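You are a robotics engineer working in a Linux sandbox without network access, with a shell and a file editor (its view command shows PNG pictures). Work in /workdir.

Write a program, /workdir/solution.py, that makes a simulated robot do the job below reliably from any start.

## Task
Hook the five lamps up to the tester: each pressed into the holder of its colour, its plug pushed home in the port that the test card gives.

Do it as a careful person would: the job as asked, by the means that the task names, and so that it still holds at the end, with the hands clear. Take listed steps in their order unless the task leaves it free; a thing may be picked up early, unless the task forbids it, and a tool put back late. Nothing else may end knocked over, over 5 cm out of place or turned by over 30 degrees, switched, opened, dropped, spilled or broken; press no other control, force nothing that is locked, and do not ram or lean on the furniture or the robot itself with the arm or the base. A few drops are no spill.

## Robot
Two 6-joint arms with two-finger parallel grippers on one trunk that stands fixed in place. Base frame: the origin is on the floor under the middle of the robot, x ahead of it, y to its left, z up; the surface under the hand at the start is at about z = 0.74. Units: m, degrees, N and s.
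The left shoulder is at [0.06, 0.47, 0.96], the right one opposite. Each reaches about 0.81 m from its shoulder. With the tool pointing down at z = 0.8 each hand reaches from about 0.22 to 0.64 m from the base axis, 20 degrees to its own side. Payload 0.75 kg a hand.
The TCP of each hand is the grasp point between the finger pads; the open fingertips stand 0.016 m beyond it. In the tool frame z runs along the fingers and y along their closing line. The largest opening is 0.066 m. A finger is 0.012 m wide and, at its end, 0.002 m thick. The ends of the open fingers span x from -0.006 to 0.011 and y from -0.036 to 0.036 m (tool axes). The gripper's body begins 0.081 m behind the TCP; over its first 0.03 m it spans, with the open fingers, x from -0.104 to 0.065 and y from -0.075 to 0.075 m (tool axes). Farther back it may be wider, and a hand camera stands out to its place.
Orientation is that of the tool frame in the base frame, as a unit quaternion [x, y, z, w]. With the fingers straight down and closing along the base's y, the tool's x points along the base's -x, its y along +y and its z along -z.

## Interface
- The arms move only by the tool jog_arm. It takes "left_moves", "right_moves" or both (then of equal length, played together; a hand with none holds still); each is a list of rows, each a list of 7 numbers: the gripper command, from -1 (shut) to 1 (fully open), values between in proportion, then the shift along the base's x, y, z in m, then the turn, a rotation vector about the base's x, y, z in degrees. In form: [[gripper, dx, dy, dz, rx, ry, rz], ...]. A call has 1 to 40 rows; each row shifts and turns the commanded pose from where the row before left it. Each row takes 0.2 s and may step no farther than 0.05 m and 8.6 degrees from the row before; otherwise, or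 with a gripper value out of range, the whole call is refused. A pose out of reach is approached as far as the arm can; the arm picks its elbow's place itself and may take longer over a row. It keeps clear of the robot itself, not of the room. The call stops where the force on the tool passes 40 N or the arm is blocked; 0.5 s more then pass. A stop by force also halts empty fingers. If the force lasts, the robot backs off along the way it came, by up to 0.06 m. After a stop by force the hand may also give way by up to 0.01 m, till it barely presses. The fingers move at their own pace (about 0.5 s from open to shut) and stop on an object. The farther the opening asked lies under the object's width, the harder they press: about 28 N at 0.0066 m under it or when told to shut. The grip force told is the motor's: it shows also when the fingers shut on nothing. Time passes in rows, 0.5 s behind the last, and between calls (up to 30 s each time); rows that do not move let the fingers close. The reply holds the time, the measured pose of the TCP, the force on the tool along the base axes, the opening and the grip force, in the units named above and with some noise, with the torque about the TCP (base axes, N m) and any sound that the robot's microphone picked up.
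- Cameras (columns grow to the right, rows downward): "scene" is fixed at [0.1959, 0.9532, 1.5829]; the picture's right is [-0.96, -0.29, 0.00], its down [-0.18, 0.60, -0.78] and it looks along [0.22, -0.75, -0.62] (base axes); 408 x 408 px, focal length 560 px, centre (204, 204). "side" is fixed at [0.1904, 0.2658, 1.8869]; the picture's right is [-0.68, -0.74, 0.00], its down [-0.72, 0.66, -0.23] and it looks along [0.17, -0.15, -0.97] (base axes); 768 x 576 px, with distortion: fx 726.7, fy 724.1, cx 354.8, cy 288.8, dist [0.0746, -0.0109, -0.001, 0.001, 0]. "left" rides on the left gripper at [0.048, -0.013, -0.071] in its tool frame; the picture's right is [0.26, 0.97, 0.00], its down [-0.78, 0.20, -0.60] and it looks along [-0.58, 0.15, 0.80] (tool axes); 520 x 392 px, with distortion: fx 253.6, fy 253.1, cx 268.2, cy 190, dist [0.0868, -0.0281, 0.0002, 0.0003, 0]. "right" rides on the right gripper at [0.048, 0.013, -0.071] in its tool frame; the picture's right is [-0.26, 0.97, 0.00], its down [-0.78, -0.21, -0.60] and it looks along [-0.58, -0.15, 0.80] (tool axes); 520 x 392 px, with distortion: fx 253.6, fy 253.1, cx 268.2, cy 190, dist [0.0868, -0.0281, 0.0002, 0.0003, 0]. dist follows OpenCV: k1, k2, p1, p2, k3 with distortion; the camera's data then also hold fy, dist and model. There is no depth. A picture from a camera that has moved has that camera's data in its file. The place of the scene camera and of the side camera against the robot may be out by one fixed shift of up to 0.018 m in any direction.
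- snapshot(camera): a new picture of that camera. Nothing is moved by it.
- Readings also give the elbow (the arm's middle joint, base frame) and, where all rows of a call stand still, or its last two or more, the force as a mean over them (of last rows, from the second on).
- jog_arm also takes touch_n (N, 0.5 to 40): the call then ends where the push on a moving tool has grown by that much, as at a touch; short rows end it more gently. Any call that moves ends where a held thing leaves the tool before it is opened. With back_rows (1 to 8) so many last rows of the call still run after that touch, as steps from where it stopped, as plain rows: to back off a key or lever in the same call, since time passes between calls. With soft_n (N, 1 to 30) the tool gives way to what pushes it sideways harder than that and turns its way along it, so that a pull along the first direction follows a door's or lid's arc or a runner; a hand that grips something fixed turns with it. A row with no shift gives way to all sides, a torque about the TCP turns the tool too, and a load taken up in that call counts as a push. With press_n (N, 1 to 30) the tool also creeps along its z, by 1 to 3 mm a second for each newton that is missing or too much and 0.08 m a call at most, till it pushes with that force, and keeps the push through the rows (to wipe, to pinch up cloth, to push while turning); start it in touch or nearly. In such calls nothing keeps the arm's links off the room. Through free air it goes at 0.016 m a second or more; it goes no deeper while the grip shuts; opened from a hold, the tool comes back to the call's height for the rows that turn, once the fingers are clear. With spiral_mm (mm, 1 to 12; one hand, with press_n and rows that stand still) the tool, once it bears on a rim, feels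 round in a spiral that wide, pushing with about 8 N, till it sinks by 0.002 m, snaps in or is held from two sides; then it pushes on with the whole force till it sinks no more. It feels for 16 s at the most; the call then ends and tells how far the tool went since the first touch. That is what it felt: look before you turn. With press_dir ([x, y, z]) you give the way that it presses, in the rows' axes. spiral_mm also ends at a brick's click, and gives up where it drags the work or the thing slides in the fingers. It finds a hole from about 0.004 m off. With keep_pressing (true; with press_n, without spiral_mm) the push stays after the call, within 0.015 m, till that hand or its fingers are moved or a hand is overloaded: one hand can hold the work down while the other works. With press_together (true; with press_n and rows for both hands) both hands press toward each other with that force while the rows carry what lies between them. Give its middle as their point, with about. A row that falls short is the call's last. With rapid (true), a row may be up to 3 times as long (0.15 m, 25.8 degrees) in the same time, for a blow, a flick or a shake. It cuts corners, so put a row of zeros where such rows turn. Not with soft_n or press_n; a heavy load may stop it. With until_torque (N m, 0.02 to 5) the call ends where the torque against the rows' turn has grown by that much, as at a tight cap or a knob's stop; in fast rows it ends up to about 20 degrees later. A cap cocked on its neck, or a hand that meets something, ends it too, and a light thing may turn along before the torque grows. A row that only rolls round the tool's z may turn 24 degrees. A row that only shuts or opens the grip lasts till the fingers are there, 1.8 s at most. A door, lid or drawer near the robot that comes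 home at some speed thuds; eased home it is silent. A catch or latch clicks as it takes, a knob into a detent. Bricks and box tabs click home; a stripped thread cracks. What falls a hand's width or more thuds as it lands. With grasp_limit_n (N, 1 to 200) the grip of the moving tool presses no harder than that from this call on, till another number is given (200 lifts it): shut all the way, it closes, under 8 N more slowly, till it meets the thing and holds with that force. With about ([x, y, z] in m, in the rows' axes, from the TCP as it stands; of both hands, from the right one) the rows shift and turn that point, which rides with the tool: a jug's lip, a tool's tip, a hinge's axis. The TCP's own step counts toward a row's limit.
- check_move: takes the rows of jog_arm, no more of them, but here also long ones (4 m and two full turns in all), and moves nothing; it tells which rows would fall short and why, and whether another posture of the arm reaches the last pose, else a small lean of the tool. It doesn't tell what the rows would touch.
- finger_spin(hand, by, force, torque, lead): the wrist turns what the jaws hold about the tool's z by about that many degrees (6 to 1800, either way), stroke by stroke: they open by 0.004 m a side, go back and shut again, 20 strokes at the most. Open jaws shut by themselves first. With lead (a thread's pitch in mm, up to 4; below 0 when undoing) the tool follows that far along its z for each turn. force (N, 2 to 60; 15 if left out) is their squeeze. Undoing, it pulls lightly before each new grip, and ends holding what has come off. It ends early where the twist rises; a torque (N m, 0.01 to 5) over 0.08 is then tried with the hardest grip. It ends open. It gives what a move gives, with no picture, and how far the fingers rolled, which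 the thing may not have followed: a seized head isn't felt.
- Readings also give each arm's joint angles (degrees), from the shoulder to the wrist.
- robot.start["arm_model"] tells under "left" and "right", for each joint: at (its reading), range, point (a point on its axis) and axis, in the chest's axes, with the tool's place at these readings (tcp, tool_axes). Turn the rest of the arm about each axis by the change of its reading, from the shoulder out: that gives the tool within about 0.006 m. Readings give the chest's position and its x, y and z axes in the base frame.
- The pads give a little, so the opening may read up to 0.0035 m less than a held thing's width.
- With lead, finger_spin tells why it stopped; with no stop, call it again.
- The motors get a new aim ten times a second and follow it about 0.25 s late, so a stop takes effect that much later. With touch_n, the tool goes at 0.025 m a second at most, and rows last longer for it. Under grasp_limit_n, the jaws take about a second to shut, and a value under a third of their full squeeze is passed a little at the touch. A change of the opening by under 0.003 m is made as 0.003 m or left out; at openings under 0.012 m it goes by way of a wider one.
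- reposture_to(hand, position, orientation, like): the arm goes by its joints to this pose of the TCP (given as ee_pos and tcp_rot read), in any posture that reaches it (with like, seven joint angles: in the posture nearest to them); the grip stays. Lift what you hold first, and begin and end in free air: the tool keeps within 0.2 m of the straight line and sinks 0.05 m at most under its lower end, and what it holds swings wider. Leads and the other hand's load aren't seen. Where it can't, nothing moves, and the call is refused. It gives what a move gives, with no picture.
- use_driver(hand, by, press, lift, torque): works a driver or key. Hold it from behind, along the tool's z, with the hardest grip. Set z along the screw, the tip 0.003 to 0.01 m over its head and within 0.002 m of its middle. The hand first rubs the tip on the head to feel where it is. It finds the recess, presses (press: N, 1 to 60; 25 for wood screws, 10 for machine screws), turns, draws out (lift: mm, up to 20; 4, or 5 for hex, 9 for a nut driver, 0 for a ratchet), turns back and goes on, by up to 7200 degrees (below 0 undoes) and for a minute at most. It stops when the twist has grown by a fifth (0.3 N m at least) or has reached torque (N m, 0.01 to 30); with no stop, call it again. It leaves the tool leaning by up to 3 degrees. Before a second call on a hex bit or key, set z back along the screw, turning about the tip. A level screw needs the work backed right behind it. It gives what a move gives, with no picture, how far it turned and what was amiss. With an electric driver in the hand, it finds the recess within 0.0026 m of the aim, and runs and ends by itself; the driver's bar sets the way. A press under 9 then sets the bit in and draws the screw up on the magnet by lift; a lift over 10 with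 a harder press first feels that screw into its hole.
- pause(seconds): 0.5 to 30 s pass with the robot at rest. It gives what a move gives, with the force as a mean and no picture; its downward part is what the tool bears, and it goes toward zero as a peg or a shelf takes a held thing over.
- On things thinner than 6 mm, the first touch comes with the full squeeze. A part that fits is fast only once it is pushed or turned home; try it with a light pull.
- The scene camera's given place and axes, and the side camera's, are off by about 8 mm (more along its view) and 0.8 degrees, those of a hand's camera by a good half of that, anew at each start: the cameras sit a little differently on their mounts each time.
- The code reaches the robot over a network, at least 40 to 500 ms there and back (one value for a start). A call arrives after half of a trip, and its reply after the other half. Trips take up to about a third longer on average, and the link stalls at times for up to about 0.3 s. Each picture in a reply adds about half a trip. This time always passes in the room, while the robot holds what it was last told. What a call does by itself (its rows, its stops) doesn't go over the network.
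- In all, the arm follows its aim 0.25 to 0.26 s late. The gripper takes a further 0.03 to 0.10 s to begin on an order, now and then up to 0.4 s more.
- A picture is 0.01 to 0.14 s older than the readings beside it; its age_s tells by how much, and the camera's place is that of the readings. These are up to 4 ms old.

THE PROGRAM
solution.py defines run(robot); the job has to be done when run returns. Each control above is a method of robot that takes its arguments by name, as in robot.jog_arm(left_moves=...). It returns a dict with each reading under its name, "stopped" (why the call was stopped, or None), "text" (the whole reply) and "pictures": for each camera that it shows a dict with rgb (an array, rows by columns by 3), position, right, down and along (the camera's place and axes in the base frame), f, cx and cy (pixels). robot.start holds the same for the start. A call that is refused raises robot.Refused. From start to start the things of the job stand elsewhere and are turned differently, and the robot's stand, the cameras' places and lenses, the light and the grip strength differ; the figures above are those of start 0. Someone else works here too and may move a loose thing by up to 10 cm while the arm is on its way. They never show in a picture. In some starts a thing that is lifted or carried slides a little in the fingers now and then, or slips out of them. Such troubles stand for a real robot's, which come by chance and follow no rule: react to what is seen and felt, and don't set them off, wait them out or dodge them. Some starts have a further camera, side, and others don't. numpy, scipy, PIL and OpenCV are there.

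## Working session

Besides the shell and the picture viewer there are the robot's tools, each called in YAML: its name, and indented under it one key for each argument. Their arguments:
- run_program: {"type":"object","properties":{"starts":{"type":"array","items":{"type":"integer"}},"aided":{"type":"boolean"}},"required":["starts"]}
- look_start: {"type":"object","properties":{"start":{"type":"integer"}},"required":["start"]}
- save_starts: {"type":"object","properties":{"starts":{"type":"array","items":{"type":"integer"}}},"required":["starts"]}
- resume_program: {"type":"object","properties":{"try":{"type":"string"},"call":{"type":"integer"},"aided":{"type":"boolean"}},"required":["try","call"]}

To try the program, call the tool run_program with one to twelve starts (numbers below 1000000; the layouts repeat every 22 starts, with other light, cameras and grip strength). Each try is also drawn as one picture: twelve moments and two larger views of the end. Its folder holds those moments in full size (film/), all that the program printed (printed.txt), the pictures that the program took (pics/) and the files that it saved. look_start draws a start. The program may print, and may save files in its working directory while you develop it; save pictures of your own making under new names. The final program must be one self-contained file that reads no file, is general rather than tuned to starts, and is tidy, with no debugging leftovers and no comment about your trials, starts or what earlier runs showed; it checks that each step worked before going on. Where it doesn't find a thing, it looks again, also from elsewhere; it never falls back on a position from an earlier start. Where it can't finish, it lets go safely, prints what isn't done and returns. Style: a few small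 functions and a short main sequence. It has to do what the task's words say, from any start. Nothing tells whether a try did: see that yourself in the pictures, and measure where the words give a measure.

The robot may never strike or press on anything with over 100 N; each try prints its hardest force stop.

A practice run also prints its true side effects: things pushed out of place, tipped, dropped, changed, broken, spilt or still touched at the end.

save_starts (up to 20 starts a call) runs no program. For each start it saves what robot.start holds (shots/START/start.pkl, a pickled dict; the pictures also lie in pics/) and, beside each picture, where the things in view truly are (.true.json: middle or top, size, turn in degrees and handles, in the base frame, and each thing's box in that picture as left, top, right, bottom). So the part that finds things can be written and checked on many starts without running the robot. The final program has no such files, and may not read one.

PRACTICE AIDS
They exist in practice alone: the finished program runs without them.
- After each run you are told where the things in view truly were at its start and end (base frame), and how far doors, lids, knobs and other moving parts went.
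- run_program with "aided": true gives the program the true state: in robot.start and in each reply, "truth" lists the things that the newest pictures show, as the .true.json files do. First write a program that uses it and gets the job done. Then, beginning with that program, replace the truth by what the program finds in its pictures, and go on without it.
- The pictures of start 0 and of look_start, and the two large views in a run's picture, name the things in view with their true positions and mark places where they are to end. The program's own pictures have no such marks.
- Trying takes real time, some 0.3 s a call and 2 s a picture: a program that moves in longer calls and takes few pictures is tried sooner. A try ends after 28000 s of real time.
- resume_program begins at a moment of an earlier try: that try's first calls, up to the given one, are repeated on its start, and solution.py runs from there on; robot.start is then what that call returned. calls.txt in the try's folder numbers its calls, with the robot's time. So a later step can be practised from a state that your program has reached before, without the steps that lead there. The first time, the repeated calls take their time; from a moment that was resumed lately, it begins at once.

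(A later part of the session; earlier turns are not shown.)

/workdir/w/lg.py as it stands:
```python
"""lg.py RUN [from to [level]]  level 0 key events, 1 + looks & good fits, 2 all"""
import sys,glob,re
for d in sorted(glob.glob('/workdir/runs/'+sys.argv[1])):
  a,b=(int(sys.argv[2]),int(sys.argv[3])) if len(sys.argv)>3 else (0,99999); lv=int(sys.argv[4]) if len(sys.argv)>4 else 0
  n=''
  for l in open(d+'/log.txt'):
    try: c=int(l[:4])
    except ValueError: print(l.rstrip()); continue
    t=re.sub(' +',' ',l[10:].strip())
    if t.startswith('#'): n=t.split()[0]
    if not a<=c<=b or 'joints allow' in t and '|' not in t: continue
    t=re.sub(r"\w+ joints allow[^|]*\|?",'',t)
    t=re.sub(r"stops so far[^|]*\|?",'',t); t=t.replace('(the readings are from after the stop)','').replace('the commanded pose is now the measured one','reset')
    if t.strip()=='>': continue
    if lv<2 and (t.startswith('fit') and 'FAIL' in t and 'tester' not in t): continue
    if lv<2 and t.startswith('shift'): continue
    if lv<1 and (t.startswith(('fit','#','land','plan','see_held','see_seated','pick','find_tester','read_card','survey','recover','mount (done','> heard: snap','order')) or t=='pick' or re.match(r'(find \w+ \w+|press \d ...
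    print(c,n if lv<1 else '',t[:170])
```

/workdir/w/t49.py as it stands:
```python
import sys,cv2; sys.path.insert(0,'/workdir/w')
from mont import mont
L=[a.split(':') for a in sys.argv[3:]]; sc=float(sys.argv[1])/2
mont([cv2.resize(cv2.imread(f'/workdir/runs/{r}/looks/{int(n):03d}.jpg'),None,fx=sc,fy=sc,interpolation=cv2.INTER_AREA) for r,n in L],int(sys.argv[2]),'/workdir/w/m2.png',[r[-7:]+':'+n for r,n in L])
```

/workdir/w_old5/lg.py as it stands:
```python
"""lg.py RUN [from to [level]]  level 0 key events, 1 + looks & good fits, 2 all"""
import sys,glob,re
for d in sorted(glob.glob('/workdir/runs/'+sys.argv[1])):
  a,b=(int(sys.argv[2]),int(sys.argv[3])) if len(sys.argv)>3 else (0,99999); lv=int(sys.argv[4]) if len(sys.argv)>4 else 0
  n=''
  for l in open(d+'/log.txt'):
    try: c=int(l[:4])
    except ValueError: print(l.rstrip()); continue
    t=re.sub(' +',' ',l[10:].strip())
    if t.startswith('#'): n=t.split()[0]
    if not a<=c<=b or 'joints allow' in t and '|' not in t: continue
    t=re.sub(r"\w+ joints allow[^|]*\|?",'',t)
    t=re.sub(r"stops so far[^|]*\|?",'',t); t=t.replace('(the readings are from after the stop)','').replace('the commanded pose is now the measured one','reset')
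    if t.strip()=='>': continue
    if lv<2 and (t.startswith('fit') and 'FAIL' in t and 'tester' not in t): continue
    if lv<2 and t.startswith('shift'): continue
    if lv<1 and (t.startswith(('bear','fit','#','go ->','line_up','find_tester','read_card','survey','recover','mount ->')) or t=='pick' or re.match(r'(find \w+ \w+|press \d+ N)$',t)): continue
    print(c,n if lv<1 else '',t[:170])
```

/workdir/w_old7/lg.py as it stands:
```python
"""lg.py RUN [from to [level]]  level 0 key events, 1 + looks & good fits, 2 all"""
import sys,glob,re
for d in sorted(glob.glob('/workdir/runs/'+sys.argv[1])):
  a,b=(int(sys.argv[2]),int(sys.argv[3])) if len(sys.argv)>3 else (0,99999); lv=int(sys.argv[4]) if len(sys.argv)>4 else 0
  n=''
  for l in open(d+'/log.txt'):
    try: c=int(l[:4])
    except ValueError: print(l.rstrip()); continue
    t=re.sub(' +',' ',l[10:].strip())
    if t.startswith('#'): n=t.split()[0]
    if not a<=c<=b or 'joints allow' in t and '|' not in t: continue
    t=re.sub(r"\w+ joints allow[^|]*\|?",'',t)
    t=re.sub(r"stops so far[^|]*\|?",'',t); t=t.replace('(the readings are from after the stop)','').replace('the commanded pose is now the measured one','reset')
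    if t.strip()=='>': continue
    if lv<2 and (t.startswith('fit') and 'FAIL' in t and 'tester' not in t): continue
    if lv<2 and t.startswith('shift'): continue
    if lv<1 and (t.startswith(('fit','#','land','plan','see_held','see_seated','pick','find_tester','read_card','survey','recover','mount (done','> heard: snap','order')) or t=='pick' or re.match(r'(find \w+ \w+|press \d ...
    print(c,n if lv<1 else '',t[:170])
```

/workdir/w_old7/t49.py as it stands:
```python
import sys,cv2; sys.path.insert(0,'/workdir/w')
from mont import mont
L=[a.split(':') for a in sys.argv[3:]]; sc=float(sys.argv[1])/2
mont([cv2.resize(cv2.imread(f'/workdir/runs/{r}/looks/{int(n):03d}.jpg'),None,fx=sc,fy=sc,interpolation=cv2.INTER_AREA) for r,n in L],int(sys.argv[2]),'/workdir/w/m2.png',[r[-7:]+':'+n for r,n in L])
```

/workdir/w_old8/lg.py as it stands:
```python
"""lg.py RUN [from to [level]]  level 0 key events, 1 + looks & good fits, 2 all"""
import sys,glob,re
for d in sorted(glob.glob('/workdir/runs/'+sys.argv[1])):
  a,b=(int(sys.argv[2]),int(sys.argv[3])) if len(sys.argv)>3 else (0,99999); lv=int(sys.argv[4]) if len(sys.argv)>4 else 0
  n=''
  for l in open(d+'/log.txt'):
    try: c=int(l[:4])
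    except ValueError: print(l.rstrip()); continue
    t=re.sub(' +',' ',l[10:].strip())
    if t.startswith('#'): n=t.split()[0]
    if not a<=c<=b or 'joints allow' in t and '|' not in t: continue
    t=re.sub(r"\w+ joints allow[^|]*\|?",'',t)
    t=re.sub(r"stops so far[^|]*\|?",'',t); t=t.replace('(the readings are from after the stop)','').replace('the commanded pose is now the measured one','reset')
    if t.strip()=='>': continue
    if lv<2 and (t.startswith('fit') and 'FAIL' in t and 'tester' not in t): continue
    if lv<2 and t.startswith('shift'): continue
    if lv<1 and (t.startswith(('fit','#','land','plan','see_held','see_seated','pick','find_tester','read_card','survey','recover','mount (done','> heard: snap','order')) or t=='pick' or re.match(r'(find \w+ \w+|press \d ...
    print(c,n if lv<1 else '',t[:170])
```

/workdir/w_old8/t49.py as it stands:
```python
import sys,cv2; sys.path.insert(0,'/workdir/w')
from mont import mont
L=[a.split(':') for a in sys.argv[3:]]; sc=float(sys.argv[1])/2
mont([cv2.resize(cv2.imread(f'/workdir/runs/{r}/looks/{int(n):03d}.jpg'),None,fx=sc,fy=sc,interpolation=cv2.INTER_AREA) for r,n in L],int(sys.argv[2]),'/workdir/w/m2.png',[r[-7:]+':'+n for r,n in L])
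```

```bash
cd /workdir/w; python3 lg.py 036_start10 408 450 1 | grep -v ' land ' | cut -c1-140 | head -42; python3 t49.py 0.5 4 036_start10:96 036_start10:97 036_start10:100 036_start8:55 036_start8:58 036_start4:69 036_start4:70 036_start4:71
```

```text
408  mount =========== blue lamp
408  plan -> right cost 0.90 angle 115 rolls 30,40 goal (0,-48,2 h0 e-90)
411  #93 look right [ 583. -404. 862.] [ 12. 29. 89. -17. 44. 53.]
411  fit tester 0.00 (483,-184,787 h-13 e-2) FAIL
411  fit blue lamp 0.91 (626,-416,761 h92 e-85) d[0.9 -2.3 1.6 0.0 -0.2 -0.1]
411  fit blue lamp 0.59 (618,-411,769 h143 e-6) d[-0.7 2.5 18.8 0.1 5.5 -1.3]
411  approach -> right cost 0.83 angle 115 rolls 30,40 goal (0,-48,2 h0 e-90)
413  #94 look right [ 611. -413. 817.] [ 10. 38. 83. -17. 41. 52.]
413  fit blue lamp 0.92 (626,-418,762 h89 e-86) d[-1.2 -2.0 0.6 0.0 -0.2 -0.2]
416  pick -> opening 0.0197 off [0.7 -0.0 2.2 0.0 -0.0 0.0]
417  left (313,-344,737 h91 e2)
420  #95 look right [ 431. -194. 897.] [ 46. 27. 86. -23. 71. 107.]
420  fit blue lamp 0.83 (432,-194,872 h96 e-89) d[-1.9 0.3 2.6 0.0 -2.5 -0.4]
420  see_held -> [-1.9 0.3 2.6 0.0 -2.5 -0.4]
420  fit tester 0.82 (483,-167,789 h-11 e-3) d[-4.7 17.1 1.0 0.5 1.0 1.2]
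422  #96 look right [ 471. -219. 866.] [ 39. 31. 84. -20. 66. 99.]
422  fit blue lamp 0.75 (471,-218,842 h129 e-85) d[-0.1 0.0 -0.1 0.0 -0.1 -0.0]
422  see_held -> [-2.0 0.3 2.5 0.0 -2.6 -0.4]
422  fit tester 0.79 (487,-166,795 h-11 e-3) d[4.1 2.2 6.0 0.7 -0.1 -0.0]
425  #97 look right [ 479. -215. 838.] [ 38. 35. 84. -20. 62. 100.]
425  fit blue lamp 0.83 (479,-214,813 h122 e-85) d[-0.0 -0.0 0.1 0.0 -0.1 -0.1]
425  see_held -> [-2.0 0.3 2.6 0.0 -2.7 -0.5]
425  fit tester 0.77 (488,-168,795 h-12 e-3) d[1.5 -1.8 -0.3 -0.4 -0.5 -0.1]
431  poke MISS (-2.6 -1.5 -0.4) (0.5 -1.1 0.3) q35,85 slip -2,-3
434  #98 look right [ 444. -180. 912.] [ 45. 28. 81. -19. 72. 103.]
434  fit blue lamp 0.77 (444,-179,888 h113 e-85) d[-0.4 -0.2 -0.1 0.0 0.9 -0.3]
434  see_held -> [-2.4 0.1 2.5 0.0 -1.8 -0.8]
434  fit tester 0.81 (481,-164,791 h-11 e-3) d[-7.5 2.3 -4.6 -0.2 0.7 0.4]
436  #99 look right [ 471. -212. 880.] [ 39. 29. 84. -20. 65. 99.]
436  fit blue lamp 0.72 (472,-210,856 h110 e-84) d[-0.0 0.0 0.0 0.0 -0.0 -0.0]
436  see_held -> [-2.4 0.2 2.5 0.0 -1.8 -0.8]
436  fit tester 0.81 (486,-164,795 h-11 e-3) d[4.4 0.4 4.5 0.8 -0.1 0.0]
439  #100 look right [ 477. -215. 835.] [ 39. 34. 86. -21. 59. 101.]
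439  fit blue lamp 0.82 (477,-213,811 h112 e-85) d[-0.2 -0.0 -0.1 0.0 -0.2 -0.2]
439  see_held -> [-2.6 0.2 2.3 0.0 -2.0 -1.1]
439  fit tester 0.74 (488,-169,795 h-12 e-3) d[3.3 -3.8 0.1 -0.6 -0.7 -0.6]
443  poke MISS (-2.9 -0.0 -0.2) (0.1 -0.7 0.8) q34,87 slip -3,-2
446  #101 look right [ 441. -179. 909.] [ 45. 27. 82. -20. 71. 104.]
446  fit blue lamp 0.75 (442,-178,886 h110 e-85) d[-0.2 -0.1 0.1 0.0 0.9 0.1]
446  see_held -> [-2.8 0.1 2.4 0.1 -1.1 -0.9]
446  fit tester 0.80 (481,-164,790 h-11 e-3) d[-7.8 2.6 -4.8 -0.2 0.8 0.5]
448  #102 look right [ 471. -213. 879.] [ 40. 29. 85. -21. 64. 101.]
```

View /workdir/w/m2.png

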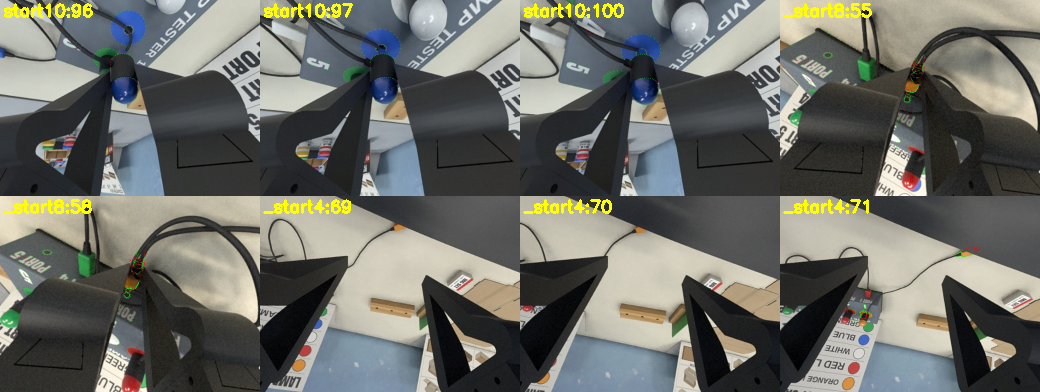

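```bash
cd /workdir/w; python3 lg.py 036_start10 125 200 1 | grep -v ' land \|see_held\|tester' | cut -c1-150 | head -42; grep -h 'PRINT' ../runs/036*/log.txt | cut -c11- | sed 's/^ *//' | sed -E 's/(orange|red|white|blue|green) //' | sort | uniq -c | sort -rn
```

```text
125  mount =========== green lamp
125  plan -> right cost 5.41 angle 140 rolls -40,0 goal (0,-96,2 h0 e-90)
127  #35 look right [494. 27. 852.] [ 50. 44. 79. -42. 8. 50.]
127  fit green lamp 0.89 (549,59,764 h136 e-84) d[-2.1 3.2 -1.2 -0.0 4.7 1.2]
127  fit green lamp 0.89 (549,59,764 h136 e-84) d[-2.4 -6.5 -18.7 -0.0 4.7 1.2]
127  fit orange lamp 0.93 (543,5,761 h128 e-84) d[1.2 2.5 2.9 0.0 1.1 1.3]
127  fit white lamp 0.91 (554,113,769 h121 e-84) d[-7.2 -8.7 -8.0 0.0 3.6 2.8]
127  fit white lamp 0.50 (594,162,743 h125 e6) d[-2.3 5.2 -7.5 -0.2 -6.2 -7.2]
127  fit white lamp 0.88 (549,59,764 h133 e-85) d[-3.2 -16.8 -31.0 0.0 4.2 1.9]
127  plan -> right cost 3.75 angle 135 rolls -50,-70 goal (0,-96,2 h0 e-90)
127  approach -> right cost 3.75 angle 135 rolls -50,-70 goal (0,-96,2 h0 e-90)
128  > right hand out of reach, approached as far as the arm can: row 1 (row 1: the arm can't take that pose from this posture; short by 0.019 m and 5
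131  #36 look right [533. 35. 814.] [ 45. 55. 61. 23. 20. -21.]
131  fit green lamp 0.90 (551,61,770 h133 e-85) d[-6.3 1.8 1.0 0.0 -0.6 -0.1]
136  pick -> opening 0.0194 off [-1.4 -0.0 1.4 -0.0 -0.0 0.0]
141  laid (261,-61,746 h132 e0)
143  #37 look right [ 394. -348. 875.] [ -2. 6. 138. 76. 43. -121.]
143  fit green lamp 0.79 (392,-345,848 h119 e-84) d[-0.2 0.3 -3.2 0.0 -1.1 -0.1]
145  #38 look right [ 430. -187. 988.] [40. 17. 81. -7. 75. 42.]
147  #39 look right [ 408. -323. 878.] [ 2. 8. 133. 76. 43. -117.]
147  fit green lamp 0.81 (407,-320,852 h124 e-84) d[0.1 0.1 -0.3 0.0 0.3 0.3]
149  #40 look right [ 432. -158. 998.] [43. 21. 73. -7. 80. 44.]
151  #41 look right [ 406. -321. 877.] [ 3. 8. 134. 76. 43. -118.]
151  fit green lamp 0.84 (404,-319,850 h122 e-84) d[0.1 -0.0 -0.0 0.0 0.0 -0.1]
153  #42 look right [ 429. -161. 996.] [43. 21. 74. -7. 79. 44.]
153  recover
154  set_down
156  #43 look right [ 267. -170. 903.] [ 60. 6. 115. -11. 55. 67.]
159  set_down -> (292,-263,746 h145 e-53)
161  find green lamp
163  #44 look right [ 225. -259. 934.] [ 58. -15. 132. -9. 58. 62.]
163  fit green lamp 0.85 (269,-256,750 h142 e9) d[-2.9 -0.7 -0.1 -0.1 -8.8 -2.4]
163  find -> (269,-256,750 h142 e9) true [0.298, -0.269, 0.751] tilt 90
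163  plan -> right cost 1.96 angle 150 rolls -180,20 goal (0,-96,2 h0 e-90)
165  #45 look right [ 333. -305. 832.] [ 13. 24. 113. 31. 71. 34.]
165  !! SETBACK the green lamp is not where it was
165  PRINT the green lamp is not where it was; trying again
165  recover
166  find green lamp
168  #46 look right [ 206. -260. 937.] [ 62. -18. 134. -10. 59. 67.]
168  fit green lamp 0.78 (267,-259,748 h143 e9) d[-3.7 0.2 -2.3 -0.1 -8.8 -1.1]
168  find -> (267,-259,748 h143 e9) true [0.298, -0.269, 0.751] tilt 90
      5 PRINT the lamp is not where it was; trying again
      5 PRINT All five lamps are hooked up.
      4 PRINT Not done: plug
      3 PRINT the plug was not gripped; trying again
      3 PRINT the lamp did not go into its socket; trying again
      2 PRINT the tester could not be made out; trying again
      2 PRINT the plug is not where it was; trying again
      2 PRINT the left arm was stopped; trying again
      1 PRINT the tester does not show from near by; trying again
      1 PRINT the right arm was stopped; trying again
      1 PRINT the fingers did not get round the plug; trying again
```

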